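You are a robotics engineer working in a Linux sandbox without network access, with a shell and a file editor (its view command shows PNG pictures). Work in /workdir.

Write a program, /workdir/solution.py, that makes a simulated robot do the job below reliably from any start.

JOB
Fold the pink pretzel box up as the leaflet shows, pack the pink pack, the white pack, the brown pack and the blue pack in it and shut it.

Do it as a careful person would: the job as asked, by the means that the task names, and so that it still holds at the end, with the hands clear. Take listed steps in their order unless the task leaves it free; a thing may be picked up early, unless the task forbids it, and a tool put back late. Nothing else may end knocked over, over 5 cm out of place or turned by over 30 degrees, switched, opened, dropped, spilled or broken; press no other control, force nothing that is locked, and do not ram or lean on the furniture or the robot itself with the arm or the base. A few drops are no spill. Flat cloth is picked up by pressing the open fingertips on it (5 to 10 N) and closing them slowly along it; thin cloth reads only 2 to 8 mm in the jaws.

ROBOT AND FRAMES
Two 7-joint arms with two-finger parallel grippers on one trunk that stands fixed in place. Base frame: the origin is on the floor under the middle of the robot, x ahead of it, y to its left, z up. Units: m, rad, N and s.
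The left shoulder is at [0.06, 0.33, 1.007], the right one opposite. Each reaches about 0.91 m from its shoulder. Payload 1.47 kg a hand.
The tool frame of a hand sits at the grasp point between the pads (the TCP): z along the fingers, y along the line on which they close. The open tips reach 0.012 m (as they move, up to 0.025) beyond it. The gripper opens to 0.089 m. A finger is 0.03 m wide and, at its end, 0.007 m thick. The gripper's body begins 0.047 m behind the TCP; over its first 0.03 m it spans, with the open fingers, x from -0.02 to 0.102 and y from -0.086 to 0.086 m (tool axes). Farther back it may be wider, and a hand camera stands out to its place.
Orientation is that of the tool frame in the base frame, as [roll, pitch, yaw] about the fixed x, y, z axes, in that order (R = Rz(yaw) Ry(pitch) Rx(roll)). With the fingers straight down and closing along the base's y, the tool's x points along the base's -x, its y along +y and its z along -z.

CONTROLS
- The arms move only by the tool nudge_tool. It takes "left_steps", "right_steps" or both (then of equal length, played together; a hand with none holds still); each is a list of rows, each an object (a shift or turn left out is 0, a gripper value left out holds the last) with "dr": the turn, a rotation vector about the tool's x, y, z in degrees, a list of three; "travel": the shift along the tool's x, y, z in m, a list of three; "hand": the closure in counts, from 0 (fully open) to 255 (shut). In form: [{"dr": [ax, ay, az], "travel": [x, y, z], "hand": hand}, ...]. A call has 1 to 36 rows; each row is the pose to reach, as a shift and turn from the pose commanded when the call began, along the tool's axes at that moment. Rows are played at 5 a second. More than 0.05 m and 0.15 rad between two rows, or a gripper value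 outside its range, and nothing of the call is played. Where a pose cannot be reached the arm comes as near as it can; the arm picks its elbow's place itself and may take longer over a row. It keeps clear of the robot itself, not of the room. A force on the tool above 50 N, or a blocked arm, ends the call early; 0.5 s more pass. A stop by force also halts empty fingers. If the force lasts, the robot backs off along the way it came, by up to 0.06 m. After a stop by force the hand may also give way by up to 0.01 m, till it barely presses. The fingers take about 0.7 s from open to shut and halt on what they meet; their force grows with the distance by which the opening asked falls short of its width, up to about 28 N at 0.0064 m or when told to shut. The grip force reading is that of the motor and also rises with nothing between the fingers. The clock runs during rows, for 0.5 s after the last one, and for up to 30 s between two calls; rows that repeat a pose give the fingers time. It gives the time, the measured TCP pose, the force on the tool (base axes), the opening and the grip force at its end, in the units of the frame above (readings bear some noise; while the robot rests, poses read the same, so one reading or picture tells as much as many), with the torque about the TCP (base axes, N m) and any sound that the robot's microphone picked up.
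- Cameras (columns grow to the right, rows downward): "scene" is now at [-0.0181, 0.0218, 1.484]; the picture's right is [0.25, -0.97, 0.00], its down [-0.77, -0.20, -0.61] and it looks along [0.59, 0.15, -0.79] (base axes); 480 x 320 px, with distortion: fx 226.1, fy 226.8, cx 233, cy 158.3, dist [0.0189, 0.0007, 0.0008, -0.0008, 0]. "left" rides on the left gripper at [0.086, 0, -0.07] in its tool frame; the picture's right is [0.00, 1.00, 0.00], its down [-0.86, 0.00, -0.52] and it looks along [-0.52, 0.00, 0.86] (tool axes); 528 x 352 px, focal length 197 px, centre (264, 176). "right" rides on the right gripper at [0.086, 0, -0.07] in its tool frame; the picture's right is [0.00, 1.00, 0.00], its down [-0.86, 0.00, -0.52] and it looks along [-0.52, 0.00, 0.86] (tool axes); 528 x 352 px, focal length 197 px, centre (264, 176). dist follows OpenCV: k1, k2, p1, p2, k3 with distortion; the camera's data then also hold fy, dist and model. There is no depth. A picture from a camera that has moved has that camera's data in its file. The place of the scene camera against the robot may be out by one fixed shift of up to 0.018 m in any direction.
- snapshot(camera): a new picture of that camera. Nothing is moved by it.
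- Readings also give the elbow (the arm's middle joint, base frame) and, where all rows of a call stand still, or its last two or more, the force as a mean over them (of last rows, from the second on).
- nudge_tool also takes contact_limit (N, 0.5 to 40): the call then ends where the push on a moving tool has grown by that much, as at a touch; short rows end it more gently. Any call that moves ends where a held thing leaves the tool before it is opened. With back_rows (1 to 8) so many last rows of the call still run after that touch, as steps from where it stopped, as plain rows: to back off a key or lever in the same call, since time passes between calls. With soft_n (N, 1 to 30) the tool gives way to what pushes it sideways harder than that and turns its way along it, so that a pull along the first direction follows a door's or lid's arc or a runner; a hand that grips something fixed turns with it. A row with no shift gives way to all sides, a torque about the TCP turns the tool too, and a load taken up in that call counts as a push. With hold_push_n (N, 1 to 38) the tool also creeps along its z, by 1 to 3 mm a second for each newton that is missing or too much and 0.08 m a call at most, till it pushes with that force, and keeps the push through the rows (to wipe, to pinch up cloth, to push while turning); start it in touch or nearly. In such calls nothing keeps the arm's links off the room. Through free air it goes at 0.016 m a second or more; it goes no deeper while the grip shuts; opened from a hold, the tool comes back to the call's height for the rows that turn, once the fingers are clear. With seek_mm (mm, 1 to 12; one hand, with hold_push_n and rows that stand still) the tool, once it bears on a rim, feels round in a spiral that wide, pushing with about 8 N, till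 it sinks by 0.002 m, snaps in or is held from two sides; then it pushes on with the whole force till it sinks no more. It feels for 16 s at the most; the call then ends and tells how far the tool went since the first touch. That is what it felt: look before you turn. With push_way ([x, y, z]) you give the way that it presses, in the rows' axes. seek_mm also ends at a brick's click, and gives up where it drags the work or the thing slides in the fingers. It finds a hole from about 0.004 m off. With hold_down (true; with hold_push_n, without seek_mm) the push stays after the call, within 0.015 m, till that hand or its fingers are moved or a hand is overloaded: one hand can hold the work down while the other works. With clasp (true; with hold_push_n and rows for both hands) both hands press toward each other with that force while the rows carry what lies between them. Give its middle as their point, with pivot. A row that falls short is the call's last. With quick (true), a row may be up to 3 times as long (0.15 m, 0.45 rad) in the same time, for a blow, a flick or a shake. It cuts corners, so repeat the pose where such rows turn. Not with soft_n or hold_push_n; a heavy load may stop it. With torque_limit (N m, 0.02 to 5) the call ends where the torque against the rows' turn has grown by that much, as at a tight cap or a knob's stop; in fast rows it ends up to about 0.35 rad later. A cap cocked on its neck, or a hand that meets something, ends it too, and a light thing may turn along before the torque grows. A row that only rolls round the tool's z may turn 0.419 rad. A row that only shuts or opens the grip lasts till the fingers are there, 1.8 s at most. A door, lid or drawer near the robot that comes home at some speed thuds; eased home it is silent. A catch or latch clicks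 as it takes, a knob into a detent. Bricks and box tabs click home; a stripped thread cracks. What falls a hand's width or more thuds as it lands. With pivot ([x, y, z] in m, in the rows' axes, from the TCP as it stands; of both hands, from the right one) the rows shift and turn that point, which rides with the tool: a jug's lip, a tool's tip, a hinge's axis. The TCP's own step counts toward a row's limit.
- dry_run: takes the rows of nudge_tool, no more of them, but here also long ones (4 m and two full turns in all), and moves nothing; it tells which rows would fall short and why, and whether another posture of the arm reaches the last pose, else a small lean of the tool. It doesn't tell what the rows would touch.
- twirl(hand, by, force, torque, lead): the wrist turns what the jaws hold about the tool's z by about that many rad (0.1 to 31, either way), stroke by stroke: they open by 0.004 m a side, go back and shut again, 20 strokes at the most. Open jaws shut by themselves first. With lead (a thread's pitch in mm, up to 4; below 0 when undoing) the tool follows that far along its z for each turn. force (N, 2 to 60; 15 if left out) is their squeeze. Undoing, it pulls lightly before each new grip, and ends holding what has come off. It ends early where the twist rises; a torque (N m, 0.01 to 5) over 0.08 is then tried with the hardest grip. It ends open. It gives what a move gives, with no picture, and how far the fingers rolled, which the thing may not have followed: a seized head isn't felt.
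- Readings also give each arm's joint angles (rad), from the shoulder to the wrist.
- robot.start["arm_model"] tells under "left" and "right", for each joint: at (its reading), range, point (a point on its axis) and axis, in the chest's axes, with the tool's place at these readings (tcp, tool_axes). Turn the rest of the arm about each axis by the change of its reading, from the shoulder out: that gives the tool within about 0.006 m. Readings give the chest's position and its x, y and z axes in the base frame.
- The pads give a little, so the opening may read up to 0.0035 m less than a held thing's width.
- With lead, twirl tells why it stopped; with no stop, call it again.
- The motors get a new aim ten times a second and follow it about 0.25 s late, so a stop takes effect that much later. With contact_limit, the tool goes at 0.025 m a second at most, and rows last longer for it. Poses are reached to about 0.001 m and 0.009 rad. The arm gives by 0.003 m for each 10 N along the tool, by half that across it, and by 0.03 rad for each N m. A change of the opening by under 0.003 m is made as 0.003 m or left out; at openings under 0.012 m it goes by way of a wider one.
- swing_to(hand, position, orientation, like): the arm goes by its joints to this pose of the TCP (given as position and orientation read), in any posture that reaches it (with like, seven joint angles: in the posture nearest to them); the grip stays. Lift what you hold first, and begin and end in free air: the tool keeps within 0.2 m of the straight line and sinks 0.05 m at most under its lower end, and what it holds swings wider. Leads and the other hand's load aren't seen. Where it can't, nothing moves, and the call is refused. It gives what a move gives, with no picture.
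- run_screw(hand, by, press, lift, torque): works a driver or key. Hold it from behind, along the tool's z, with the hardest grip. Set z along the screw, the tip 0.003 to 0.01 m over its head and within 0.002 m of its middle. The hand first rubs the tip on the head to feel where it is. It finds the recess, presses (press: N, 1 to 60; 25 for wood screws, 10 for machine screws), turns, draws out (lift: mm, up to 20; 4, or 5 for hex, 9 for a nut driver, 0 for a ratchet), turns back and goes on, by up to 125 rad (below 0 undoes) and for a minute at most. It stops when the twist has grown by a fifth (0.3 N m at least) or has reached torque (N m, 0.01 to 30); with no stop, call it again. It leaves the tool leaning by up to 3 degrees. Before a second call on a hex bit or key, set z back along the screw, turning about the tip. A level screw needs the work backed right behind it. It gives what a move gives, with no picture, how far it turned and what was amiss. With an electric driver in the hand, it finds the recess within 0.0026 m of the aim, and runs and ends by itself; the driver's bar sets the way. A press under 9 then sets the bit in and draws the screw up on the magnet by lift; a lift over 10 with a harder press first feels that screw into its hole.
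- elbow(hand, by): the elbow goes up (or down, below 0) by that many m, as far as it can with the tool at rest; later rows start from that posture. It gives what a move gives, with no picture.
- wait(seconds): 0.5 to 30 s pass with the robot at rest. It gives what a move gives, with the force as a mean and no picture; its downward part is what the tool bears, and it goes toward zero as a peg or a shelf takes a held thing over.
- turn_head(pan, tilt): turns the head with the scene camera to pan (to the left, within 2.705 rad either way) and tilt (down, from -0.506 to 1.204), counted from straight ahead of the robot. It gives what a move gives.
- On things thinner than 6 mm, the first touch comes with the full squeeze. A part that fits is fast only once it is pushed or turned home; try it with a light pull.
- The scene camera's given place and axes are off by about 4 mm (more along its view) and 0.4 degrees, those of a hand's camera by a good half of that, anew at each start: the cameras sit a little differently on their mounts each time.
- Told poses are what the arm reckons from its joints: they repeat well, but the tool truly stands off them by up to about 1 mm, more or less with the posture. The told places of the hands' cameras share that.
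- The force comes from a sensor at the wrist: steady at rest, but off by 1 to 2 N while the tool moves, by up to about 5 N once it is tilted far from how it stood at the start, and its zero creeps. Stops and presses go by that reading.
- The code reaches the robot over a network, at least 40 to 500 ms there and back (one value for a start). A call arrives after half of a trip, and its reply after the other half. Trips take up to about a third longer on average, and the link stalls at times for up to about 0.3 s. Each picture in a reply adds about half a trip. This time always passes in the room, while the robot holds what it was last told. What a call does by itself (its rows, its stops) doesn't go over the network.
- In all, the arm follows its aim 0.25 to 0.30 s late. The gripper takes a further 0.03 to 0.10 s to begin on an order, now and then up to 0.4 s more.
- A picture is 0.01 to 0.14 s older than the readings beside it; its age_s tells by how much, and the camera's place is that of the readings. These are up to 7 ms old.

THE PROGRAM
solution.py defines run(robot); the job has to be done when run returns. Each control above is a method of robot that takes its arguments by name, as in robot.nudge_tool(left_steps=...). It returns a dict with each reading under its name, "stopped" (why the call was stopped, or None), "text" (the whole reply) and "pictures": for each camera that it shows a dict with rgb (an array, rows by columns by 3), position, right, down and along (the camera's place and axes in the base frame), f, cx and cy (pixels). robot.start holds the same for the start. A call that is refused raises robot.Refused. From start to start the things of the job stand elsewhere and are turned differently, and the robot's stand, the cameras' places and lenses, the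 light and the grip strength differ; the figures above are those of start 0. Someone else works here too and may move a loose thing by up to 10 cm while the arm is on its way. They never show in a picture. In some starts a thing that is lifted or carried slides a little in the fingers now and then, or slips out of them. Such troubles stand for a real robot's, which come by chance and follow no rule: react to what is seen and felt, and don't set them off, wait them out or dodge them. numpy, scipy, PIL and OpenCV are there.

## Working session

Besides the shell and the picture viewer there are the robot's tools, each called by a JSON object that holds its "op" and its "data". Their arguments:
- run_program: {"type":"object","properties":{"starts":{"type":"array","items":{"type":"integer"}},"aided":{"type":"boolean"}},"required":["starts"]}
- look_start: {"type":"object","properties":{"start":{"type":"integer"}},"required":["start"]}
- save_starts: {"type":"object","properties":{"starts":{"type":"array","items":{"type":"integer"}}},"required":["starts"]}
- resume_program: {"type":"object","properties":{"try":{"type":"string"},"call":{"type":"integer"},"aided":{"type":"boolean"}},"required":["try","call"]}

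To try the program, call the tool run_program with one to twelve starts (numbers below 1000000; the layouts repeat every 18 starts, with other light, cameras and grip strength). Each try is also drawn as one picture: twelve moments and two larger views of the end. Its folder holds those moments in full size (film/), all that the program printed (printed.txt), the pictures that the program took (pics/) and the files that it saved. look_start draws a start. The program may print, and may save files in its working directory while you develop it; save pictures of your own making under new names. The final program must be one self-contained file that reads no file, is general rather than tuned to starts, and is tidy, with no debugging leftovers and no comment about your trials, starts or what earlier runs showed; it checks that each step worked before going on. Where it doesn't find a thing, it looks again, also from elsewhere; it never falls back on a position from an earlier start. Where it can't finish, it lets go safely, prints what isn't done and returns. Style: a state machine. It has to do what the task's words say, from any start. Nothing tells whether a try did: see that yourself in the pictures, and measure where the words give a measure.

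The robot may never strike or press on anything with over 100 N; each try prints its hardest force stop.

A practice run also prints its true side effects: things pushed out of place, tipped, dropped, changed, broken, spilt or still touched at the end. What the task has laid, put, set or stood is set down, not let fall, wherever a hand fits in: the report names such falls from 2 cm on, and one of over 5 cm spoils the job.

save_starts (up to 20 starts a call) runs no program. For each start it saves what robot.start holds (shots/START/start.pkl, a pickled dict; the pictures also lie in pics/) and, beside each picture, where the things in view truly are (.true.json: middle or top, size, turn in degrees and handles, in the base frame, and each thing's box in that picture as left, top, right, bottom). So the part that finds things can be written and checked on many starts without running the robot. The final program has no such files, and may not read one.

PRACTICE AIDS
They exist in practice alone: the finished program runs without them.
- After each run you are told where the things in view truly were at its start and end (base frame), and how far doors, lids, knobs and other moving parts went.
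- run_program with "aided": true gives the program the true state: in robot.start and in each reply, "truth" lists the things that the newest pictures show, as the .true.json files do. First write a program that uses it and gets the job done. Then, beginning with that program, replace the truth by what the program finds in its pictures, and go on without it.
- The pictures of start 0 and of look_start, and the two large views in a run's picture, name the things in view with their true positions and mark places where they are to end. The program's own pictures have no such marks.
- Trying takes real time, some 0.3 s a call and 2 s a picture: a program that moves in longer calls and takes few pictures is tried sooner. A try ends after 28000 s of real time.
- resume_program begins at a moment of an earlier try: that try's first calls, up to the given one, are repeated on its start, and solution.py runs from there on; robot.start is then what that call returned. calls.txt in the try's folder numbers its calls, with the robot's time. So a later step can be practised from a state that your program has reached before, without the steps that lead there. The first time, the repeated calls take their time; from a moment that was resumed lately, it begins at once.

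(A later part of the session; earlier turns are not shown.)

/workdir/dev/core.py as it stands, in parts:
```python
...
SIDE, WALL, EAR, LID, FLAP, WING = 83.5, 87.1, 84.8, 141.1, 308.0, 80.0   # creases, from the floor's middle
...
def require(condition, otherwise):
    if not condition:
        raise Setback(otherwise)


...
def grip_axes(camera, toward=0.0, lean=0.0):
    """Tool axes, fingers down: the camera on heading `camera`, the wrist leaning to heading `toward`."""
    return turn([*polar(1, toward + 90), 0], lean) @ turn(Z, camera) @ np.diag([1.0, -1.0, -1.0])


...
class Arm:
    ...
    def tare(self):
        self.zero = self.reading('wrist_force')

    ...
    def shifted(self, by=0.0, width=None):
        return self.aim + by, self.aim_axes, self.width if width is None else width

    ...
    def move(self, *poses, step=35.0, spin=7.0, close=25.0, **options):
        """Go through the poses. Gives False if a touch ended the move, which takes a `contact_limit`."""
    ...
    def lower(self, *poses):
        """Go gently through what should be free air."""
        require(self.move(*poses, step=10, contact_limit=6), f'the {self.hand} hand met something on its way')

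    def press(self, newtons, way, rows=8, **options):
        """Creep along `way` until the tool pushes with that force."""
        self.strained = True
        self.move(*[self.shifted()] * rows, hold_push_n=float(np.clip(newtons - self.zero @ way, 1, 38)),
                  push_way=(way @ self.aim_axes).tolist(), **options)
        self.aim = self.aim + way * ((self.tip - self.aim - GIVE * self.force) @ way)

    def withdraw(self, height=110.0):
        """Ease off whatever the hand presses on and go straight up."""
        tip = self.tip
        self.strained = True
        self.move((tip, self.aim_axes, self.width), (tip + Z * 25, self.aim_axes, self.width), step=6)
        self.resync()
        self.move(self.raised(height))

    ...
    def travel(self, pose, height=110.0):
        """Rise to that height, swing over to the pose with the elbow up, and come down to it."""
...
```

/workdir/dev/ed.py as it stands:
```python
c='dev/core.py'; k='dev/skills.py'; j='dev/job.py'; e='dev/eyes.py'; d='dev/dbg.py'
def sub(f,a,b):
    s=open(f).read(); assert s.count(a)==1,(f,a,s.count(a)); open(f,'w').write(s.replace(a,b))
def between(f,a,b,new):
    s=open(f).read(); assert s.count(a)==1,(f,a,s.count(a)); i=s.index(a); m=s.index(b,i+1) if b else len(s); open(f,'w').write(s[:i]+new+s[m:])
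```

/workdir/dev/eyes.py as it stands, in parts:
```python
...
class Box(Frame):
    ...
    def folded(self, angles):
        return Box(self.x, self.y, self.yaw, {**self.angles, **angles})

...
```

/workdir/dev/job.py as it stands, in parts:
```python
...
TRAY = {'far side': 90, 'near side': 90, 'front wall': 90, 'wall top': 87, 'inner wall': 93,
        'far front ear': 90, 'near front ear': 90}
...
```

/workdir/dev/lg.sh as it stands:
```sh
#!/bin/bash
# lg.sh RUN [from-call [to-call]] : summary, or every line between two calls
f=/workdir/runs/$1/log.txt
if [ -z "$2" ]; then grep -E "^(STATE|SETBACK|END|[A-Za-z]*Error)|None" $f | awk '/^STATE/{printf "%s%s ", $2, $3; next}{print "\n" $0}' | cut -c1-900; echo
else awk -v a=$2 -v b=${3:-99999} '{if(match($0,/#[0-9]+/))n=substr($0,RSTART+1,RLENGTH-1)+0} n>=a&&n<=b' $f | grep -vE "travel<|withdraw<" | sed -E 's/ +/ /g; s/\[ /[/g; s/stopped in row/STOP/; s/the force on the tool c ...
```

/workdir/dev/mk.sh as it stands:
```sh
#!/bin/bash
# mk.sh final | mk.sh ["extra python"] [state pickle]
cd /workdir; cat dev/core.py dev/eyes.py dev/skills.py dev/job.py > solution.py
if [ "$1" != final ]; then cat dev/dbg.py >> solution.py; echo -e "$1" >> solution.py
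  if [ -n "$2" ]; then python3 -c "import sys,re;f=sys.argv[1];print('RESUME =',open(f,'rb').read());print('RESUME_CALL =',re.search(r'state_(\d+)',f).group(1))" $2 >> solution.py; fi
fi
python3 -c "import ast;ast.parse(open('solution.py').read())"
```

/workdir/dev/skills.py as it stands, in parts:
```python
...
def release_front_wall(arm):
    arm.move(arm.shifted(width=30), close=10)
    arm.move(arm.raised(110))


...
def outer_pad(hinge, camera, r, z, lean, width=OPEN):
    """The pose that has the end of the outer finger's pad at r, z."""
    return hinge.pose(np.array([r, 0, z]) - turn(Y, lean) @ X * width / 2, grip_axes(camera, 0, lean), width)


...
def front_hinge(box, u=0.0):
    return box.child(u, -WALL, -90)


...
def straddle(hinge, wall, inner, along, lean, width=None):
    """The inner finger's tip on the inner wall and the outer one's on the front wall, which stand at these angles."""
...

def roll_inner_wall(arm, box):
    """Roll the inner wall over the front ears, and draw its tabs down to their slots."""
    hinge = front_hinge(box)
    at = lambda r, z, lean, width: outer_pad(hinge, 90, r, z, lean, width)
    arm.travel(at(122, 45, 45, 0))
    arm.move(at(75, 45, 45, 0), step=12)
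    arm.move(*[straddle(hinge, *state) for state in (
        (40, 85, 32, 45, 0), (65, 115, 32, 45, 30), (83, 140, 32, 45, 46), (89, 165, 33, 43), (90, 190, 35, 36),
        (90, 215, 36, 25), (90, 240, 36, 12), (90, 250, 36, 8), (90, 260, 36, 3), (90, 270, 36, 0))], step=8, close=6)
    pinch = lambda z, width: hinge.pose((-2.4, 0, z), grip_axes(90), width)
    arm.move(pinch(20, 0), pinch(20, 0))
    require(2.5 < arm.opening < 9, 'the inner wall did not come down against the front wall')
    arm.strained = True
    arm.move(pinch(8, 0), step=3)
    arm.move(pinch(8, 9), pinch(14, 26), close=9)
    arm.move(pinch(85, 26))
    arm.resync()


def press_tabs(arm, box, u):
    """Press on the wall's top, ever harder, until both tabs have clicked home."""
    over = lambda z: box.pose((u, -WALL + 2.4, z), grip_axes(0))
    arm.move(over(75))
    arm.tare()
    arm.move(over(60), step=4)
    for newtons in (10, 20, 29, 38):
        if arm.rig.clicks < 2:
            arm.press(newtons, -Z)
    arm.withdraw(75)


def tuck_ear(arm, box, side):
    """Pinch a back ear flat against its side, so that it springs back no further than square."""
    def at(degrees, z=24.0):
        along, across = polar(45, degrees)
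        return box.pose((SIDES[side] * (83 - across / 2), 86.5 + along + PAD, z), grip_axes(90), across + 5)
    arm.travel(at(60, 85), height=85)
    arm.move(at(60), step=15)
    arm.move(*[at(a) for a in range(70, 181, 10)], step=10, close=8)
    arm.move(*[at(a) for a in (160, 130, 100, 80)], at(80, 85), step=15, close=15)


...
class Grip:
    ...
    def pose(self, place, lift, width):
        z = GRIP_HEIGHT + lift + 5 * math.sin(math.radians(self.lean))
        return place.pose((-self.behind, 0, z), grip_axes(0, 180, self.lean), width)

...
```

```bash
cd /workdir && cat dev/job.py
```

```text
# ---------------------------------------------------------------- the job

STEPS = {'fold_sides': 'the sides are not up', 'fold_ears': 'the ears are not in',
         'raise_front': 'the front wall is not up', 'lock_front': 'the inner wall is not in its slots',
         'raise_back': 'the back wall is not up', 'fold_wings': 'the wings and the flap are not in',
         'fill': 'not every pack is in the box', 'shut': 'the lid is not shut'}
TRAY = {'far side': 90, 'near side': 90, 'front wall': 90, 'wall top': 87, 'inner wall': 93,
        'far front ear': 90, 'near front ear': 90}
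# colour: where it is set down in the box (u, v, heading), how far it is pushed aside, where it is gripped
STOWAGE = {'pink': ((22, -33, 90), -23, 0), 'white': ((-34, -21, 0), -23, 0),
           'brown': ((-22, 39, 90), 23, 0), 'blue': ((24, 47, 0), 0, 22)}
MOST_SETBACKS = 10


class Job:
    """The state machine. Each state gives the next one; after a setback it goes on with a new survey."""

    def __init__(self, robot):
        self.rig = Rig(robot)
        self.left, self.right = self.rig.left, self.rig.right
        self.todo, self.to_stow = list(STEPS), list(STOWAGE)
        self.box, self.table, self.packs = Box(500, 150, 0), None, {}
        self.hold, self.came_from, self.calibrated = None, None, False

    def run(self):
        state, setbacks = self.survey, 0
        while state:
            try:
                state = state()
            except Setback as reason:
                setbacks += 1
                print(f'{state.__name__}: {reason}')
                self.let_go()
                state = self.survey if setbacks < MOST_SETBACKS else None
        print('Not done: ' + ', '.join(STEPS[step] for step in self.todo) + '.' if self.todo else 'Done.')

    def next_step(self):
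        return getattr(self, self.todo[0])

    def step_done(self):
        self.todo.pop(0)
        return self.next_step() if self.todo else None

    def let_go(self):
        """Put down what is held and lift both hands clear, whatever has happened."""
        self.hold = None
        for arm in (self.right, self.left):
            for action in (self.put_down, self.open_up, lambda arm: arm.withdraw(150)):
                try:
                    action(arm)
                except Setback as reason:
                    print(f'letting go: {reason}')

    def put_down(self, arm):
        """Take a pack that is still in the fingers back to where it came from."""
        if arm.carrying and arm.opening > SQUEEZED + 0.8:
            carry_pack(arm, *self.came_from, 72)
            set_pack_down(arm, *self.came_from)

    def open_up(self, arm):
        arm.carrying = False
        if arm.opening > arm.width + 0.8:
            arm.move(arm.shifted(width=min(arm.opening + 10, OPEN)), close=8)

    # ------------------------------------------------------------ where things are and where they belong

    @property
    def locked(self):
        return 'lock_front' not in self.todo

    @property
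    def loose(self):
        return [name for name, angle in self.box.angles.items() if angle and not (self.locked and name in TRAY)]

    def station(self, locked):
        """Where the box is worked on: there the panels that are to be lifted next overhang the table's edge."""
        inward, y, yaw = (135, 20, 18) if locked else (88, 130, -16)
        return Frame(self.table.edge + inward, min(y, self.table.left_end - 375), yaw)

    def check_box(self, sight, held=False):
        """Follow the box in a new picture."""
        box = fit_box(self.box, [sight], self.loose, 2.0 if held else 20.0)
        require(box or held, 'the box is not where it was')
        self.box = box or self.box
        return sight

    def stand_by(self, arm):
        """Wait beside the box, looking at it."""
        arm.travel(self.box.pose((10, 290 if arm is self.left else -190, 165), grip_axes(0), arm.width))
        return arm.look()

    def unpin(self):
        if self.hold:
            arm, self.hold = getattr(self, self.hold.hand), None
            arm.withdraw()
            self.stand_by(arm)

    def pin(self, hold):
        """Have one hand pin the box in this way; gives the other hand."""
        arm, other = (self.left, self.right) if hold.hand == 'left' else (self.right, self.left)
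        if self.hold is not hold:
            self.unpin()
            self.check_box(self.stand_by(other))
            arm.travel(hold.over(self.box, 110 - hold.point[2]))
            self.check_box(other.look())
            require(self.box.near(self.station(self.locked), 14, 4), 'the box has moved')
            hold.apply(arm, self.box)
            self.hold = hold
            self.check_box(other.look())
        return other

    # ------------------------------------------------------------ getting ready

    def survey(self):
        """Find the table, the box and the packs."""
        sights = []
        for x, spread in ((500, 0), (640, -60), (430, 120)):
            for arm, y in ((self.left, 290 + spread), (self.right, -230 - spread)):
                arm.travel(BASE.pose((x, y, 285), grip_axes(0, 180, 25)), height=240)
            sights += [self.left.look(), self.right.look()]
            box = self.find_box(sights[-2:])
            if box is None:
                continue
            self.box = box
            if not self.calibrated:
                self.calibrate(sights[-2:])
            self.table = Table(sights)
            self.packs = find_packs(sights, self.box, self.table)
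            if set(self.to_stow) <= set(self.packs):
                return self.clear
        raise Setback('the box or a pack was not found')

    def find_box(self, sights):
        box = search_box(self.box, sights)
        fitted = fit_box(box, sights, self.loose)
        if fitted is None:
            for name in ('back wall', 'lid', 'front wall', 'far side', 'near side', 'far wing', 'near wing', 'flap'):
                if not (self.locked and name in TRAY):
                    box = read_fold(box, sights, name)
            fitted = fit_box(search_box(box, sights), sights, [name for name in PANELS if box.angles[name]])
        return fitted

    def calibrate(self, sights):
        """Find how the hand cameras sit on their mounts, from views of the blank from several sides."""
        for arm, v, heading in ((self.left, 200, 90), (self.left, -10, -90), (self.right, -140, -90)):
            x, y, _ = self.box.world((0, v, 0))
            if arm is self.right:
                self.left.travel(BASE.pose((430, 450, 240), grip_axes(0)))
                y = min(y, 60)
            arm.travel(BASE.pose((min(x - 30, 540), y, 200), grip_axes(heading)))
            sights = sights + [arm.look()]
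        box = fit_box(self.box, sights, mounts=(self.left.mount, self.right.mount))
        if box is None:
            self.left.mount[:] = self.right.mount[:] = 0
            raise Setback('the views of the blank do not agree')
        self.box, self.calibrated = box, True

    def work_area(self):
        """A map of all that the box and the fingers will still sweep over."""
        stops = [self.box] + [self.station(locked) for locked in (False, True)[self.locked:]]
        areas = []
        for start, end in zip(stops, stops[1:]):
            front = -135 if end.yaw == stops[-1].yaw else -228
            areas += [rectangle(start.toward(end, share), (-160, 160), (front, 380)) for share in np.linspace(0, 1, 8)]
        return on_map(areas)

    def parking_place(self, name, pack, grip):
        """The nearest roomy place for that pack from which an upright hand can take it."""
        xs, ys, _ = np.moveaxis(table_grid(MAP_X, MAP_Y, 0), -1, 0)
        others = [footprint(place, 12) for other, place in self.packs.items() if other != name]
        taken = ~self.table.bare | on_map(others + [corners for corners, _ in self.box.faces().values()])
        shoulder, busy = self.right.kinematics.shoulder, self.work_area()
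        handy = (np.hypot(xs - shoulder[0], ys - shoulder[1]) < 660) & (xs < self.table.edge + 250)
        options = []
        for yaw in (pack.yaw,) if grip.lean else (0, 90, -90):
            in_the_way = share_under(busy, yaw, 43, 48) > 0.001
            fits = handy & (share_under(taken, yaw, 44, 48) < 0.001) & ~(in_the_way & (grip.lean == 0))
            cost = (np.hypot(xs - pack.x, ys - pack.y) + abs(wrapped(yaw - pack.yaw)) / 3 + 150 * in_the_way
                    + 900 * share_under(taken & (xs > self.table.edge + 10), yaw, 70, 85)
                    + 3 * np.maximum(self.table.edge + 75 - xs, 0))
            options += [(cost[i, j], Frame(xs[i, j], ys[i, j], yaw)) for i, j in np.argwhere(fits)]
        tried = []
        for _, place in sorted(options, key=lambda option: option[0]):
            if not any(place.near(other, 25, 1) for other in tried):
                if grip.suits(self.right, place) and Grip().suits(self.right, place):
                    return place
                tried.append(place)
        raise Setback(f'there is no room for the {name} pack')

    def plan_grip(self, pack, behind=0.0):
        """The end of the pack to turn the camera to, and the grip, that keep the hand back from the table's rear."""
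        outward = heading(pack.origin - self.right.kinematics.shoulder)
        body = np.array([(x, y, -70) for x, y in ((102, -35), (102, 35), (0, -86), (0, 86))])
        options = []
        for lean in (0, 10, 20, 28, 36):
            for end in (0, 180):
                grip, turned = Grip(lean, behind), Frame(pack.x, pack.y, wrapped(pack.yaw + end))
                askew = abs(wrapped(turned.yaw - outward))
                tip, R, _ = grip.pose(turned, 0, SQUEEZED)
                rear = ((tip + body @ R.T) @ (1, 0, -0.45)).max() + 0.45 * TABLE - self.table.edge
                if askew < (100 if lean else 160) and grip.suits(self.right, turned):
                    options.append((max(rear, 360) + 0.4 * lean + 0.02 * askew, turned, grip))
        require(options, 'a pack is out of reach')
        return min(options, key=lambda option: option[0])[1:]

    def make_way(self, arm):
        """Take a hand out of the other one's way."""
        place = BASE.pose((self.table.edge + 60, 470 if arm is self.left else -330, 220), grip_axes(0), arm.width)
        if np.linalg.norm(arm.aim - place[0]) > 20:
            arm.travel(place)

    def pick_up(self, name, place, grip):
        """Close in on a pack, looking again on the way, and grip it."""
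        self.make_way(self.left)
        self.right.travel(grip.pose(place, 100, 64))
        for within in (30, 8, 8):
            seen = refine_pack(self.right.look(), self.box, place, within)
            require(seen, f'the {name} pack is not where it was')
            arrived, place = self.right.height < 60 and seen.near(place, 3, 5), seen
            if arrived:
                break
            self.right.move(grip.pose(place, 40, 64))
        self.packs[name] = place
        take_pack(self.right, place, grip)
        self.came_from = place, grip

    def clear(self):
        """Move a pack that is in the way, or awkward to reach, to a bare place."""
        busy = self.work_area()
        for name in sorted(self.to_stow, key=lambda name: self.packs[name].x):
            place, grip = self.plan_grip(self.packs[name])
            if grip.lean or np.any(busy & on_map([footprint(place, 0)])):
                goal = self.parking_place(name, place, grip)
                self.pick_up(name, place, grip)
                carry_pack(self.right, goal, grip, 38)
                set_pack_down(self.right, goal, grip)
                self.table.bare |= on_map([footprint(self.packs[name], 8)])
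                self.packs[name] = goal
                return self.clear
        return self.align

    def align(self):
        """Bring the box to its station."""
        goal = self.station(self.locked)
        self.unpin()
        self.check_box(self.stand_by(self.left))
        for _ in range(6):
            if self.box.near(goal, 5, 2):
                return self.next_step()
            if self.locked:
                grip_front_wall(self.right, self.box)
                slide_by_front_wall(self.right, self.box, goal)
                release_front_wall(self.right)
            else:
                drag(self.rig, self.box, goal)
            self.box = self.box.at(goal)
            sight = self.stand_by(self.left)
            self.box = search_box(self.box, [sight])
            self.check_box(sight)
        raise Setback('the box would not come to its station')

    # ------------------------------------------------------------ the leaflet's steps

    def fold(self, name, hinge, camera, length, last, enough, **how):
        """Fold one panel with the left hand until it is seen to stay up."""
        for _ in range(5):
            if self.box.angles[name] >= enough:
                return
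            fold_panel(self.left, hinge(), camera, length, last, **how)
            self.left.move(hinge().pose((8, 0, 150), grip_axes(camera), OPEN))
            sight = self.left.look()
            self.box = read_fold(self.box.folded({name: last / 2}), [sight], name)
            self.check_box(sight, held=True)
        require(self.box.angles[name] >= enough, f'the {name} would not stay up')

    def fold_sides(self):
        self.pin(FLOOR_FRONT)
        for side, s in SIDES.items():
            self.fold(side + ' side', lambda: self.box.child(s * SIDE, 40, 90 - 90 * s), 90 * s, 54, 149, 48,
                      overhang=side == 'near')
        return self.step_done()

    def fold_ears(self):
        for end, hold in (('back', FLOOR_FRONT), ('front', FLOOR_BACK)):
            for _ in range(3):
                out = [side for side in SIDES if self.box.angles[f'{side} {end} ear'] < 55]
                if not out:
                    break
                arm = self.pin(hold)
                arm.move(arm.shifted(width=0), close=45)
                for side in out:
                    fold_ear(arm, self.box, side, end)
                    self.box = self.box.folded({f'{side} {end} ear': 83, side + ' side': 58})
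                sight = self.stand_by(arm)
                for side in out:
                    self.box = read_fold(self.box, [sight], f'{side} {end} ear')
                self.check_box(sight, held=True)
            require(all(self.box.angles[f'{side} {end} ear'] >= 55 for side in SIDES), f'a {end} ear would not stay in')
        return self.step_done()

    def square_sides(self):
        """Stand the sides upright and keep them so by pressing on the back ears."""
        if self.hold is not BACK_EARS:
            arm = self.pin(FLOOR_BACK)
            arm.move(arm.shifted(width=0), close=45)
            for side in SIDES:
                straighten_side(arm, self.box, side)
                self.box = self.box.folded({side + ' side': 74})
            self.stand_by(arm)
            self.pin(BACK_EARS)
            self.box = self.box.folded({'far side': 90, 'near side': 90})

    def raise_front(self):
        self.pin(FLOOR_BACK)
        for _ in range(3):
            raise_front_wall(self.right, self.box)
            sight = self.stand_by(self.right)
            self.box = read_fold(self.box.folded({'front wall': 45, 'wall top': 8}), [sight], 'front wall')
            self.check_box(sight, held=True)
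            if self.box.angles['front wall'] > 25:
                return self.step_done()
        raise Setback('the front wall would not stay up')

    def lock_front(self):
        self.square_sides()
        self.rig.clicks = 0
        self.box = self.box.folded({'front wall': 50, 'wall top': 50, 'inner wall': 45})
        roll_inner_wall(self.right, self.box)
        for u in (0, 45, -45):
            if self.rig.clicks < 2:
                press_tabs(self.right, self.box, u)
        self.box = self.box.folded(TRAY)
        self.stand_by(self.right)
        require(self.rig.clicks >= 2, 'the tabs did not click home')
        self.step_done()
        return self.align

    def raise_back(self):
        self.check_box(self.stand_by(self.left))
        grip_front_wall(self.right, self.box)
        for side in SIDES:
            tuck_ear(self.left, self.box, side)
            self.box = self.box.folded({side + ' back ear': 90})
        self.stand_by(self.left)
        release_front_wall(self.right)
        self.pin(FLOOR_MIDDLE)
        raise_back_wall(self.left, self.box)
        self.box = self.box.folded({'back wall': 3, 'lid': 8, 'flap': 34})
        return self.step_done()

    def fold_wings(self):
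        self.pin(LID_FLAT)
        self.box = self.box.folded({'back wall': 0, 'lid': 0})
        for side, s in SIDES.items():
            self.fold(side + ' wing', lambda: self.box.child(s * WING, 255, 90 - 90 * s), 90 * s, 46, 175, 80,
                      overhang=side == 'near')
        self.fold('flap', lambda: self.box.child(15, FLAP, 90), -90, 45, 175, 80, narrow=40)
        self.stand_by(self.left)
        self.unpin()
        return self.step_done()

    def fill(self):
        if not self.to_stow:
            return self.step_done()
        arm, name = self.right, self.to_stow[0]
        spot, push, behind = STOWAGE[name]
        place, grip = self.plan_grip(self.packs[name], behind)
        require(not grip.lean, f'the {name} pack is awkward to reach')
        self.pick_up(name, place, grip)
        carry_pack(arm, self.box.child(*spot), grip, 72)
        self.check_box(arm.look())
        goal = self.box.child(*spot)
        arm.move(grip.pose(goal, 60, SQUEEZED))
        set_pack_down(arm, goal, grip, CARD)
        if push:
            push_pack(arm, goal, push)
        arm.move(arm.raised(110))
        goal = goal.child(0, push, 0)
        seen = refine_pack(arm.look(), self.box, goal, 15, CARD)
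        require(seen and seen.distance(goal) < 8, f'the {name} pack is not in its place')
        self.to_stow.pop(0)
        return self.fill

    def shut(self):
        self.pin(WALL_TOP)
        swing_lid_over(self.left, self.box)
        self.hold = None
        self.right.move(*[self.right.shifted(self.box.axes @ by) for by in ((0, -4, 9), (0, -20, 40), (0, -110, 80))], step=10)
        self.right.resync()
        self.box = self.box.folded({'back wall': 88, 'lid': 89, 'flap': 90})
        press_lid_home(self.left, self.box)
        self.stand_by(self.left)
        sight = self.stand_by(self.right)
        self.box = read_fold(self.box, [sight], 'lid')
        require(self.box.angles['lid'] > 82, 'the lid sprang open')
        return self.step_done()


def run(robot):
    Job(robot).run()
```

```bash
cd /workdir && cat dev/eyes.py
```

```text
# ---------------------------------------------------------------- the box

def mirrored(half):
    return half + [(-u, v) for u, v in reversed(half)]


def blank_panels():
    """name: (parent, a point of the hinge, the way the panel runs from it, outline), on the flat blank.

    u runs from the near side to the far side and v from the front wall to the lid.
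    """
    panels = {
        'floor': (None, (0, 0), (0, 1), mirrored([(SIDE, -WALL), (SIDE, WALL)])),
        'front wall': ('floor', (0, -WALL), (0, -1), mirrored([(83, -WALL), (83, -141.1)])),
        'wall top': ('front wall', (0, -141.1), (0, -1), mirrored([(81, -141.1), (81, -145.8)])),
        'inner wall': ('wall top', (0, -145.8), (0, -1), mirrored([(81, -145.8), (78.5, -196.8), (63, -196.8),
                                                                  (60, -199.3), (31, -199.3), (28, -196.8)])),
        'back wall': ('floor', (0, WALL), (0, 1), mirrored([(83, WALL), (83, LID)])),
        'lid': ('back wall', (0, LID), (0, 1), mirrored([(WING, LID), (WING, FLAP)])),
        'flap': ('lid', (0, FLAP), (0, 1), mirrored([(74.5, FLAP), (64.5, 353.5)]))}
    for side, s in SIDES.items():
        panels[side + ' side'] = ('floor', (s * SIDE, 0), (s, 0),
                                  [(s * SIDE, -EAR), (s * 137.1, -EAR), (s * 137.1, EAR), (s * SIDE, EAR)])
        for end, e in ENDS.items():
            ear = [(85, EAR), (135.6, EAR), (135.6, 124), (126, 143.5), (85, 143.5)]
            panels[f'{side} {end} ear'] = (side + ' side', (0, e * EAR), (0, e), [(s * u, e * v) for u, v in ear])
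        wing = [(WING, 146.5), (91, 150), (103, 160), (114, 175), (126, 197.5), (126, 285), (WING, 303)]
        panels[side + ' wing'] = ('lid', (s * WING, 0), (s, 0), [(s * u, v) for u, v in wing])
    return panels


PANELS = blank_panels()


class Box(Frame):
    """The box as it is believed to be: the middle of its floor, and the angle of every fold."""

    def __init__(self, x, y, yaw, angles=None):
        super().__init__(x, y, yaw)
        self.angles = {**dict.fromkeys(PANELS, 0.0), **(angles or {})}

    def at(self, place):
        return Box(place.x, place.y, place.yaw, self.angles)

    def folded(self, angles):
        return Box(self.x, self.y, self.yaw, {**self.angles, **angles})

    def faces(self):
        """name: (corners of that panel, {fold that carries it: (axis, pivot)})."""
        placed, faces = {None: (self.axes, self.origin + Z * CARD, {})}, {}
        for name, (parent, hinge, way, outline) in PANELS.items():
            R, t, folds = placed[parent]
            pivot, axis = np.array([*hinge, 0.0]), np.array([way[1], -way[0], 0.0])
            folds = {**folds, name: (R @ axis, t + R @ pivot)}
            R = R @ turn(axis, self.angles[name])
            t = folds[name][1] - R @ pivot
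            placed[name], faces[name] = (R, t, folds), (np.array([(u, v, 0) for u, v in outline]) @ R.T + t, folds)
        return faces


# ---------------------------------------------------------------- pictures

def ramp(values, low, high):
    return np.clip((values - low) / (high - low), 0, 1)


def sample(image, pixels, outside=0.0):
    pixels = np.asarray(pixels, np.float32)
    return cv2.remap(image, pixels[..., 0], pixels[..., 1], cv2.INTER_LINEAR, borderValue=(outside,) * 3)


def table_grid(xs, ys, z):
    return np.stack(np.broadcast_arrays(np.asarray(xs, float)[:, None], np.asarray(ys, float), TABLE + z), -1)


def filled(shape, polygons):
    mask = np.zeros(shape, np.float32)
    for polygon in polygons:
        cv2.fillPoly(mask, [np.round(np.clip(polygon, -4000, 4000) * 16).astype(np.int32)], 1.0, shift=4)
    return mask


class Sight:
    """A picture of a hand camera. `mount` is that camera's error: a shift in mm and a turn in degrees."""

    def __init__(self, picture, mount):
        rgb, self.f = np.asarray(picture['rgb'], np.float32), picture['f']
        self.centre = np.array([picture['cx'], picture['cy']]) - 0.5
        if 'dist' in picture:
            lens = lambda fy: np.array([[self.f, 0, self.centre[0]], [0, fy, self.centre[1]], [0, 0, 1]])
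            rgb = cv2.undistort(rgb, lens(picture['fy']), np.array(picture['dist']), None, lens(self.f))
        self.told_eye = np.array(picture['position']) * 1000
        self.told_axes = np.array([picture[axis] for axis in ('right', 'down', 'along')]).T
        self.mount, self.shape = mount, rgb.shape[:2]
        self.rose = rgb @ np.float32([1, -2, 1])
        self.logs = np.log(cv2.GaussianBlur(rgb, (0, 0), 0.6) + 8)
        light, red, blue = self.logs[..., 1], *(self.logs[..., i] - self.logs[..., 1] for i in (0, 2))
        woody = (red > 0.03) & (blue < -0.2) & (light > 4)
        wood = [np.median(part[woody]) for part in (light, red, blue)] if woody.sum() > 3000 else (5.0, 0.19, -0.34)
        self.tint = np.dstack([light - wood[0], red - wood[1], blue - wood[2]]).astype(np.float32)
        _, red, blue = cv2.split(self.tint)
        self.pink = ramp(red + blue, 0.30, 0.40) * ramp(red, -0.04, 0.02) * ramp(light, 3.7, 4.0)
        self.wood = ramp(blue, 0.21, 0.13) * ramp(red, -0.18, -0.12) * ramp(light, 3.6, 3.9)
        self.card_odds = 1.3 * self.pink - 0.7 * self.wood - 0.3

    @property
    def eye(self):
        return self.told_eye + self.told_axes @ self.mount[:3]

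    @property
    def axes(self):
        return self.told_axes @ turn(self.mount[3:], 1)

    def project(self, points):
        local = (points - self.eye) @ self.axes
        return self.f * local[..., :2] / np.maximum(local[..., 2:], 5.0) + self.centre

    def plan(self, image, grid, outside=0.0):
        return sample(image, self.project(grid), outside)

    def silhouette(self, box):
        return filled(self.shape, [self.project(corners) for corners, _ in box.faces().values()])


# ---------------------------------------------------------------- finding the box

BLOOM = 0.45                     # pixels by which the card looks larger than it is


def search_box(box, sights):
    """The place on the whole table at which the box covers the most pink and the least wood."""
    cell, half = 6.0, 64
    xs, ys = np.arange(100, 1000, cell), np.arange(-600, 900, cell)
    best = (-np.inf, box)
    plans = [sight.plan(sight.card_odds, table_grid(xs, ys, 0)) for sight in sights]
    for yaw in np.arange(-90, 90, 4.0):
        guess, score = box.at(Frame(box.x, box.y, yaw)), 0
        for sight, plan in zip(sights, plans):
            rays = [corners - sight.eye for corners, _ in guess.faces().values()]
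            shadows = [sight.eye + ray * (TABLE - sight.eye[2]) / np.minimum(ray[:, 2:], -20) for ray in rays]
            kernel = filled((2 * half + 1,) * 2, [(s - guess.origin)[:, 1::-1] / cell + half for s in shadows])
            score = score + cv2.filter2D(plan, -1, kernel, borderType=cv2.BORDER_CONSTANT)
        i, j = np.unravel_index(np.argmax(score), score.shape)
        best = max(best, (score[i, j], box.at(Frame(xs[i], ys[j], yaw))), key=lambda pair: pair[0])
    return best[1]


def outline_marks(box, sight, reach):
    """Points of the box's silhouette, and how far out, in pixels, the picture shows its edge at each.

    Gives the points, their outward normals, those offsets, the folds that carry each point and the
    number of points at which the picture plainly disagrees.
    """
    points, ways, carriers = [], [], []
    for corners, folds in box.faces().values():
        for start, end in zip(corners, np.roll(corners, -1, 0)):
            count = int(np.linalg.norm(end - start) / 7)
            points += [start + (end - start) * (k + 1) / (count + 1) for k in range(count)]
            ways += [(end - start) / np.linalg.norm(end - start)] * count
            carriers += [folds] * count
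    points = np.array(points)
    pixels = sight.project(points)
    normals = (sight.project(points + ways) - pixels)[:, ::-1] * (1, -1)
    normals /= np.linalg.norm(normals, axis=1, keepdims=True) + 1e-9
    across = lambda image, steps: sample(image, pixels[:, None] + normals[:, None] * np.array(steps)[:, None])
    covered = across(sight.silhouette(box), (-4, -2, 2, 4)) @ (1, 1, -1, -1)
    normals *= np.sign(covered)[:, None]
    usable = (np.abs(covered) > 1.7) & np.all((pixels > 6) & (pixels < np.array(sight.shape[::-1]) - 7), axis=1)
    steps = np.arange(-reach - 3, reach + 3.1, 0.5)
    drop = cv2.filter2D(across(sight.rose, steps), -1, np.float32([[1, 2, 2, 1.5, 0, -1.5, -2, -2, -1]]) / 6.5)
    pink, wood = across(sight.pink, steps), across(sight.wood, steps)
    peak = 6 + np.argmax((drop * np.roll(pink, 5, 1) * (1 - np.roll(pink, -5, 1)))[:, 6:-6], axis=1)
    rows = np.arange(len(points))
    near = peak[:, None] + np.arange(-3, 4)
    weights = np.maximum(drop[rows[:, None], near] - 0.6 * drop[rows, peak, None], 1e-6)
    offsets = (steps[near] * weights).sum(1) / weights.sum(1) - BLOOM
    found = usable & (drop[rows, peak] > 15) & (pink[rows, peak - 5] > 0.5) & (pink[rows, peak + 5] < 0.5)
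    wrong = usable & ~found & ((wood[:, :4].mean(1) > 0.5) | (pink[:, -4:].mean(1) > 0.5))
    return points[found], normals[found], offsets[found], [carriers[i] for i in rows[found]], wrong.sum()


def fit_box(box, sights, loose=(), doubt=20.0, mounts=()):
    """Fit the box's place, known to about `doubt`, and its `loose` folds to the edges in the pictures.

    The cameras' `mounts`, if given, are fitted as well. Gives None if the pictures don't agree.
    """
    spread = np.array([doubt, doubt, doubt / 3] + [8] * len(loose) + [2.5, 2.5, 3, 0.3, 0.3, 0.3] * len(mounts))
    state = prior = np.concatenate([[box.x, box.y, box.yaw], [box.angles[name] for name in loose], *mounts])
    for reach in (14, 9, 5, 3, 3):
        slopes, offsets, wrong = [], [], 0
        for sight in sights:
            points, normals, offset, carriers, disagree = outline_marks(box, sight, reach)
            if len(points) < 3:
                continue
            spin = lambda axis, pivot, p=points: np.cross(axis, p - pivot) * math.pi / 180
            motions = [X + 0 * points, Y + 0 * points, spin(Z, box.origin)]
            for name in loose:
                carried = np.array([name in folds for folds in carriers])
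                motions.append(spin(*carriers[carried.argmax()][name]) * carried[:, None] if carried.any() else 0 * points)
            for mount in mounts:
                own = sight.axes.T * (mount is sight.mount)
                motions += [0 * points - axis for axis in own] + [-spin(axis, sight.eye) for axis in own]
            slopes.append(((sight.project(points + motions) - sight.project(points)) * normals).sum(-1).T)
            offsets.append(offset)
            wrong += disagree
        if not slopes:
            return None
        slopes, offsets = np.vstack(slopes), np.concatenate(offsets)
        change = np.zeros(len(state))
        for scale in (reach, reach / 2, reach / 4, 0.8):
            weighted = slopes.T / (1 + ((offsets - slopes @ change) / scale) ** 2)
            change = np.linalg.solve(weighted @ slopes + np.diag(spread ** -2.0),
                                     weighted @ offsets + (prior - state) / spread ** 2)
        state = state + change
        box = Box(*state[:3], {**box.angles, **dict(zip(loose, state[3:]))})
        for mount, values in zip(mounts, state[3 + len(loose):].reshape(-1, 6)):
            mount[:] = values
    agree = np.sum(np.abs(offsets - slopes @ change) < 1.5)
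    box.agreement = agree, len(offsets) + wrong
    return box if agree >= 20 and agree >= 0.7 * (len(offsets) + wrong) else None


def read_fold(box, sights, name):
    """The box with that fold at the angle whose silhouette suits the pictures best."""
    def score(angle):
        fit = sum(np.vdot(sight.silhouette(box.folded({name: angle})), sight.card_odds) for sight in sights)
        return fit - abs(angle - box.angles[name])
    return box.folded({name: max(np.arange(0.0, 101, 4), key=score)})


# ---------------------------------------------------------------- finding the table

CELL = 5.0
MAP_X, MAP_Y = np.arange(200, 950, CELL), np.arange(-850, 850, CELL)


def on_map(polygons):
    return filled((len(MAP_X), len(MAP_Y)), [(p[:, 1::-1] - (MAP_Y[0], MAP_X[0])) / CELL for p in polygons]) > 0


def share_under(marked, yaw, half_length, half_width):
    """For every place on the map, the share of marked cells under a rectangle that lies there."""
    outline = rectangle(Frame(0, 0, yaw), (-half_length, half_length), (-half_width, half_width))
    kernel = filled((49, 49), [outline[:, 1::-1] / CELL + 24])
    return cv2.filter2D(marked.astype(np.float32), -1, kernel / kernel.sum())


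def rectangle(frame, us, vs):
    return frame.world([(us[0], vs[0], 0), (us[1], vs[0], 0), (us[1], vs[1], 0), (us[0], vs[1], 0)])


def footprint(pack, margin):
    return rectangle(pack, *[(-size / 2 - margin, size / 2 + margin) for size in PACK[:2]])


class Table:
    """The wooden top: its front edge (x), its left end (y) and a map of where it is bare."""

    def __init__(self, sights):
        wood = lambda xs, ys: np.max([sight.plan(sight.wood, table_grid(xs, ys, 0)) for sight in sights], axis=0)
        xs = np.arange(180.0, 620)
        self.edge = self.steepest(xs, wood(xs, np.arange(-400, 400, 4)).mean(1), 'front edge')
        ys = np.arange(900.0, 200, -1)
        self.left_end = self.steepest(ys, wood(self.edge + np.arange(10, 320, 4), ys).mean(0), 'left end')
        self.bare = wood(MAP_X, MAP_Y) > 0.4

    @staticmethod
    def steepest(places, profile, what):
        rise = np.convolve(profile, np.r_[np.ones(6), 0, -np.ones(6)] / 6, 'valid')
        require(rise.max() > 0.15, f"the table's {what} was not found")
        return float(places[6 + rise.argmax()])


# ---------------------------------------------------------------- finding the packs

COLOURS = {'pink': (-0.03, 0.07, 0.32), 'white': (0.15, -0.11, 0.25),        # against the wood: log brightness,
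           'brown': (-0.30, -0.05, 0.27), 'blue': (0.04, -0.25, 0.37)}       # log red/green and log blue/green
PACK_SCORE = 0.85


def pack_kernels(yaw, cell):
    """Weights over a pack that lies at this heading: its body against its surroundings, its edges against its band."""
    reach = np.arange(-int(58 / cell), int(58 / cell) + 1) * cell
    along, across, _ = np.abs(np.moveaxis((table_grid(reach, reach, 0) - Z * TABLE) @ turn(Z, yaw), -1, 0))
    out = np.maximum(along - PACK[0] / 2, across - PACK[1] / 2)
    bell = lambda distance, width: np.exp(-0.5 * (distance / max(width, cell / 2)) ** 2)
    on_band = ramp(across, 25, 22)
    body, around, rim = ramp(out, 2, -4), bell(out - 7, 3), bell(out, 1.0)
    band_edges, band = bell(along - 5, 1.0) * on_band, ramp(along, 2.8, 1.8) * on_band
    body, around, rim, band_edges, band = ((k / k.sum()).astype(np.float32) for k in (body, around, rim, band_edges, band))
    return body, body - around, 0.7 * rim + band_edges - 1.2 * band - 0.5 * around


def pack_maps(sight, box, xs, ys, z):
    """Plan views of packs that lie at height z: what is neither table nor card, edges, roughness and colour."""
    gradient = np.sqrt(sum(cv2.Sobel(sight.logs, -1, *order) ** 2 for order in ((1, 0), (0, 1))).mean(2)) / 8
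    rough = ramp(cv2.blur(np.minimum(gradient, 0.05), (3, 3)), 0.010, 0.026)
    thing = (1 - sight.wood) * (1 - sight.silhouette(box) * sight.pink * (1 - rough))
    middle, top = table_grid(xs, ys, z + PACK[2] / 2), table_grid(xs, ys, z + PACK[2])
    return (sight.plan(thing, middle), sight.plan(np.tanh(gradient / 0.05), top), sight.plan(rough, middle),
            sight.plan(sight.tint, middle))


def spot_packs(sight, box, xs, ys, yaws, z=0.0):
    """Everything on that grid that looks like a pack, best first: (score, place, {colour: how unlike it})."""
    cell = xs[1] - xs[0]
    thing, edges, rough, tint = pack_maps(sight, box, xs, ys, z)
    kernels = [pack_kernels(yaw, cell) for yaw in yaws]
    scores = np.array([cv2.filter2D(thing, -1, shape, borderType=cv2.BORDER_REPLICATE)
                       + cv2.filter2D(edges, -1, lines, borderType=cv2.BORDER_REPLICATE) for _, shape, lines in kernels])
    best, spots, half = scores.max(0), [], len(kernels[0][0]) // 2
    while best.max() > PACK_SCORE:
        i, j = np.unravel_index(best.argmax(), best.shape)
        k = scores[:, i, j].argmax()
        mean = lambda plan: np.tensordot(kernels[k][0], cv2.getRectSubPix(plan, (2 * half + 1,) * 2, (int(j), int(i))), 2)
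        if mean(rough) > 0.55:
            unlike = {name: float(np.linalg.norm((mean(tint) - colour) * (0.3, 1, 1))) for name, colour in COLOURS.items()}
            spots.append((float(best[i, j]), Frame(xs[i], ys[j], yaws[k]), unlike))
        best[np.hypot(xs[:, None] - xs[i], ys - ys[j]) < 48] = 0
    return spots


def find_packs(sights, box, table):
    """colour: place, for the packs that these pictures show on the table."""
    xs, ys = np.arange(table.edge - 30, table.edge + 520, 2.5), np.arange(-800, table.left_end, 2.5)
    spots = [spot for sight in sights for spot in spot_packs(sight, box, xs, ys, np.arange(0.0, 180, 10))]
    ranked = sorted(((score - 4 * unlike[name], name, place) for score, place, unlike in spots for name in COLOURS
                     if unlike[name] < 0.13), key=lambda entry: -entry[0])
    packs = {}
    for _, name, place in ranked:
        if name not in packs and all(place.distance(other) > 45 for other in packs.values()):
            packs[name] = place
    return packs


def refine_pack(sight, box, place, within, z=0.0):
    """The exact place of the pack that lies within that distance of `place`; None if there is none."""
    for cell, reach, yaws in ((2.0, within, np.arange(-90.0, 90, 10)), (1.0, 5, np.arange(-8.0, 9, 2))):
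        steps = np.arange(-reach - 60, reach + 61, cell)
        spots = spot_packs(sight, box, place.x + steps, place.y + steps, place.yaw + yaws, z)
        spots = [spot for _, spot, _ in spots if spot.distance(place) < reach + 3]
        if not spots:
            return None
        place = spots[0]
    return place
```

```bash
cd /workdir && ls runs | tail -12; dev/lg.sh 050_start7 166 260; ls dev/old; cat /tmp/x.py
```

```text
045_start10
045_start6
046_start10
047_start10
047_start6
047_start7
048_start7
049_start10
049_start6
049_start7
050_start7
051_start7
STATE lock_front #166 t273
 #167 t276 r square_sides<lock_front [9.7 -189.6 176.9] F[0.1 -0.1 -0.1] w0.0 
 #168 t278 r straighten_side<square_sides [139.4 -49.7 89.8] F[0.3 -0.2 -0.1] w0.0 
 #170 t280 r straighten_side<square_sides [139.4 -50.4 36.3] F[-0.1 -0.1 0.3] w0.0 
 #171 t281 r straighten_side<square_sides [119.3 -49.6 39.7] F[0. -0.1 0.1] w0.0 fs=73 
 #172 t282 r straighten_side<square_sides [122.9 -50. 90. ] F[-0. -0.2 0. ] w0.0 
 #173 t284 r straighten_side<square_sides [-139.3 -50.5 90.1] F[0.1 -0.1 0. ] w0.0 
 #175 t286 r straighten_side<square_sides [-139.1 -50. 36. ] F[-0.1 0.1 0.2] w0.0 
 #176 t288 r straighten_side<square_sides [-119.3 -50.3 39.1] F[0.1 -0.1 0. ] w0.0 ns=75 
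 #177 t289 r straighten_side<square_sides [-123.4 -50.3 89.5] F[0.1 -0.2 -0.1] w0.0 
 #179 t291 r stand_by<square_sides [10.2 -189.6 165.3] F[0.2 0.1 0.1] w0.0 
 #183 t297 l stand_by<unpin [9.7 290.7 165. ] F[0.8 0.6 -0.1] w0.0 
 #185 t299 r stand_by<pin [10.6 -190.3 165.1] F[-0.1 -0.1 0. ] w0.0 
 FIT [3] [437 83 -14.5] [131, 131] err [0.1 -0.4] -0.5 fw=46(44) wt=-0(1) fs=74 fbe=84 ffe=84(82) ns=76 nbe=85 nfe=84(83) 
 #187 t302 l pin<square_sides [-0.2 87.5 109.6] F[0.3 0.8 -0.2] w0.0 
 FIT [4] [437 83 -14.5] [132, 132] err [-0.2 0.2] 0.1 fw=46(44) wt=-1(1) fs=75(73) fbe=84(83) ffe=84(82) ns=76(75) nbe=86(84) nfe=84 
 #190 t305 l apply<pin [0.1 87.4 74.3] F[-0.1 0.6 -0.1] w88.4 
 #191 t306 l lower<apply [0.6 87.7 59.8] F[-0. 0.4 2.8] w88.7 
 #192 t309 l press<settle_on [1. 88. 51.2] F[0.3 0.5 4. ] w90.0 ns=84 fs=82 
 #193 t310 l settle_on<apply [0.9 87.9 51. ] F[0.3 0.5 3.9] w90.4 
 #194 t312 l press<settle_on [1. 88.4 41.3] F[-5.5 0.5 15.7] w91.6 ns=92 fs=91 
 #195 t313 l settle_on<apply [0.1 88.4 41.4] F[-0.1 -0.3 12.5] w91.3 
 #196 t314 l press<settle_on [0.1 88.4 41.4] F[-0.5 -0. 15.9] w91.3 
 FIT [5] [439 82 -14.6] [177, 177] err [-0.4 -0.3] -0.3 fw=46 wt=-1(1) fs=88(92) fbe=84(82) ffe=84 ns=94(92) nbe=87(83) nfe=84 
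 #198 t317 r roll_inner_wall<lock_front [-0.6 -209.7 110.5] F[-0.1 0.1 0. ] w0.0 
 #200 t319 r roll_inner_wall<lock_front [-0.6 -162. 45. ] F[-0.2 -0.1 -0.2] w0.0 ffe=89 
 #201 t325 r roll_inner_wall<lock_front [0.2 -84.2 20.4] F[0.2 1.6 1.5] w6.5 wt=72 iw=108 fw=90 
 #202 t331 r roll_inner_wall<lock_front [0.2 -84.3 19.9] F[0.7 0.2 2.7] w6.5 
 #203 t333 r roll_inner_wall<lock_front [0.6 -84.2 12. ] F[0.3 -1.6 8.1] w6.5 
 #204 t334 r roll_inner_wall<lock_front [-0.5 -84.4 14.7] F[0.3 1.1 -0.1] w25.9 iw=102 wt=64 
 #205 t336 r roll_inner_wall<lock_front [-0.1 -84.9 84.9] F[0. -0.1 0.1] w25.9 iw=64 wt=41 fw=49 
 #206 t336 r press_tabs<lock_front [-0.3 -85.1 74. ] F[0. 0. 0.2] w0.0 
 #207 t338 r press_tabs<lock_front [0.3 -85.1 60.1] F[-0. 0.1 0.3] w0.0 iw=70 wt=44 
 #208 t340 r press<press_tabs [-0.1 -84.5 55.2] F[-2.2 -3.2 8.7] w0.0 iw=73 
 #209 t342 r press<press_tabs [0.1 -84. 54.9] F[-5. -7.7 20.1] w0.0 
 #210 t344 r press<press_tabs [0.3 -83.4 54.9] F[-7.8 -10.9 29.9] w0.0 
 #211 t347 r press<press_tabs [0.7 -82.7 54.9] F[-9.8 -13.7 37.6] w0.0 
 #214 t351 r press_tabs<lock_front [44.8 -85. 74.6] F[-0.3 0.2 -0.3] w0.0 
 #215 t352 r press_tabs<lock_front [44.6 -85.3 59.8] F[0. -0.1 0.3] w0.0 iw=70 wt=44 
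 #216 t354 r press<press_tabs [44.8 -84.7 55. ] F[-2.7 -4. 9.9] w0.0 iw=73 
 #217 t357 r press<press_tabs [45.1 -84.1 54.7] F[-6.2 -7.3 20.6] w0.0 
 #218 t359 r press<press_tabs [45.7 -83.7 54.6] F[-9.5 -11.7 30.3] w0.0 
 #219 t361 r press<press_tabs [45.9 -83.1 54.6] F[-10.7 -13.3 38.5] w0.0 
 #222 t365 r press_tabs<lock_front [-45.7 -85.5 74.4] F[0.2 -0.4 -0.4] w0.0 
 #223 t367 r press_tabs<lock_front [-45.9 -85.2 60. ] F[-0. 0.1 1. ] w0.0 iw=70 wt=44 
 #224 t369 r press<press_tabs [-45.9 -84.5 55.5] F[-1.7 -2.3 10.1] w0.0 iw=73 
 #225 t371 r press<press_tabs [-45.8 -84.2 55.2] F[-3.6 -6.3 19. ] w0.0 
 #226 t373 r press<press_tabs [-45.7 -83.7 54.8] F[-5.6 -10.6 29.1] w0.0 
 #227 t376 r press<press_tabs [-45.6 -83.1 54.8] F[-7.6 -13. 37.1] w0.0 
 #231 t382 r stand_by<lock_front [9.3 -189.2 165.2] F[-0.1 0.3 0.5] w0.0 
SETBACK lock_front the tabs did not click home
Traceback (most recent call last):
 File "solution.py", line 1427, in g
 try: out = f(self)
 ~^^^^^^
 File "solution.py", line 1294, in lock_front
 require(self.rig.clicks >= 2, 'the tabs did not click home')
 ~~~~~~~^^^^^^^^^^^^^^^^^^^^^^^^^^^^^^^^^^^^^^^^^^^^^^^^^^^^^
 File "solution.py", line 28, in require
 raise Setback(otherwise)
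<run_path>.Setback: the tabs did not click home

During handling of the above exception, another exception occurred:

Traceback (most recent call last):
 File "solution.py", line 1448, in run
 try: j.run()
 ~~~~~^^
 File "solution.py", line 989, in run
 state = state()
 File "solution.py", line 1428, in g
 except Setback as e: log('SETBACK', name, e); print('SETBACK', end=' '); FAILS.append(1); assert len(FAILS) <= MAX_FAILS, 'too many'; raise
 ^^^^^^^^^^^^^^^^^^^^^^^
AssertionError: too many

END 381.6 ['lock_front', 'raise_back', 'fold_wings', 'fill', 'shut']
aid.py
core.py
skills.py
t2.py
def lock_front(self):
    R = self.right; R.width = 0; R.resync(); R.strained = True; R.zero = np.zeros(3); self.left.resync()
    hinge = Frame(439, 82, -14.6).child(0, -WALL, -90); pinch = lambda z, w: hinge.pose((-2.4, 0, z), grip_axes(90), w)
    R.look(); R.tare()
    def A(tag): T = truth(); print(tag, [T[n]['now'] for n in ('front wall', 'wall top', 'inner wall') if n in T], hinge.local(R.tip), R.force @ hinge.axes, R.reading('grasp_force'), round(R.opening, 1), self.rig.clicks)
    A('start')
    R.move(pinch(30, 16), close=20); A('open')
    R.move(pinch(30, 0), pinch(30, 0)); A('shut')
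    for z in (26, 22, 18, 14, 10, 6): R.move(pinch(z, 0), step=3); A(z)
    R.move(pinch(6, 9)); A('loose'); R.move(pinch(14, 26)); A('open'); R.move(pinch(85, 26)); A('up')
Job.lock_front = lock_front
```

```bash
cd /workdir && python3 - <<'EOF'
exec(open('dev/ed.py').read())
between(k,"def roll_inner_wall","def tuck_ear",'''def roll_inner_wall(arm, box):
    """Roll the inner wall over the front ears, and keep it pinched against the front wall."""
    hinge = front_hinge(box, 35)
    at = lambda r, z, lean, width: outer_pad(hinge, 90, r, z, lean, width)
    arm.travel(at(122, 45, 45, 0))
    arm.move(at(75, 45, 45, 0), step=12)
    arm.move(*[straddle(hinge, *state) for state in (
        (40, 85, 32, 45, 0), (65, 115, 32, 45, 30), (83, 140, 32, 45, 46), (89, 165, 33, 43), (90, 190, 35, 36),
        (90, 215, 36, 25), (90, 240, 36, 12), (90, 250, 36, 8), (90, 260, 36, 3), (90, 270, 36, 0))], step=8, close=6)
    pinch = hinge.pose((-2.4, 0, 18), grip_axes(90))
    arm.move(pinch, pinch)
    require(2.5 < arm.opening < 9, 'the inner wall did not come down against the front wall')


def press_tabs(arm, pincher, box):
    """Press on the top of the pinched wall, ever harder, until both tabs have clicked home."""
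    over = lambda v, z: box.pose((-55, v, z), grip_axes(90, 180, 25))
    arm.move(over(60, 100))
    arm.move(over(-EAR, 74), step=20)
    arm.tare()
    arm.lower(over(-EAR, 62))
    arm.press(10, -Z)
    arm.press(20, -Z, hold_down=True)
    pincher.move(pincher.shifted(width=16), close=16)
    for newtons in (20, 29, 38):
        if arm.rig.clicks < 2:
            arm.press(newtons, -Z)
    arm.withdraw(80)
    arm.move(over(60, 100))


''')
sub(j,'''        for u in (0, 45, -45):
            if self.rig.clicks < 2:
                press_tabs(self.right, self.box, u)
        self.box = self.box.folded(TRAY)
''','''        self.hold = None
        self.left.withdraw(85)
        press_tabs(self.left, self.right, self.box)
        release_front_wall(self.right)
        self.box = self.box.folded(TRAY)
''')
EOF
dev/mk.sh "MAX_FAILS=0; STOP_AT=('fill',)" runs/050_start7/state_166_lock_front.pkl
```

```text
(no output)
```

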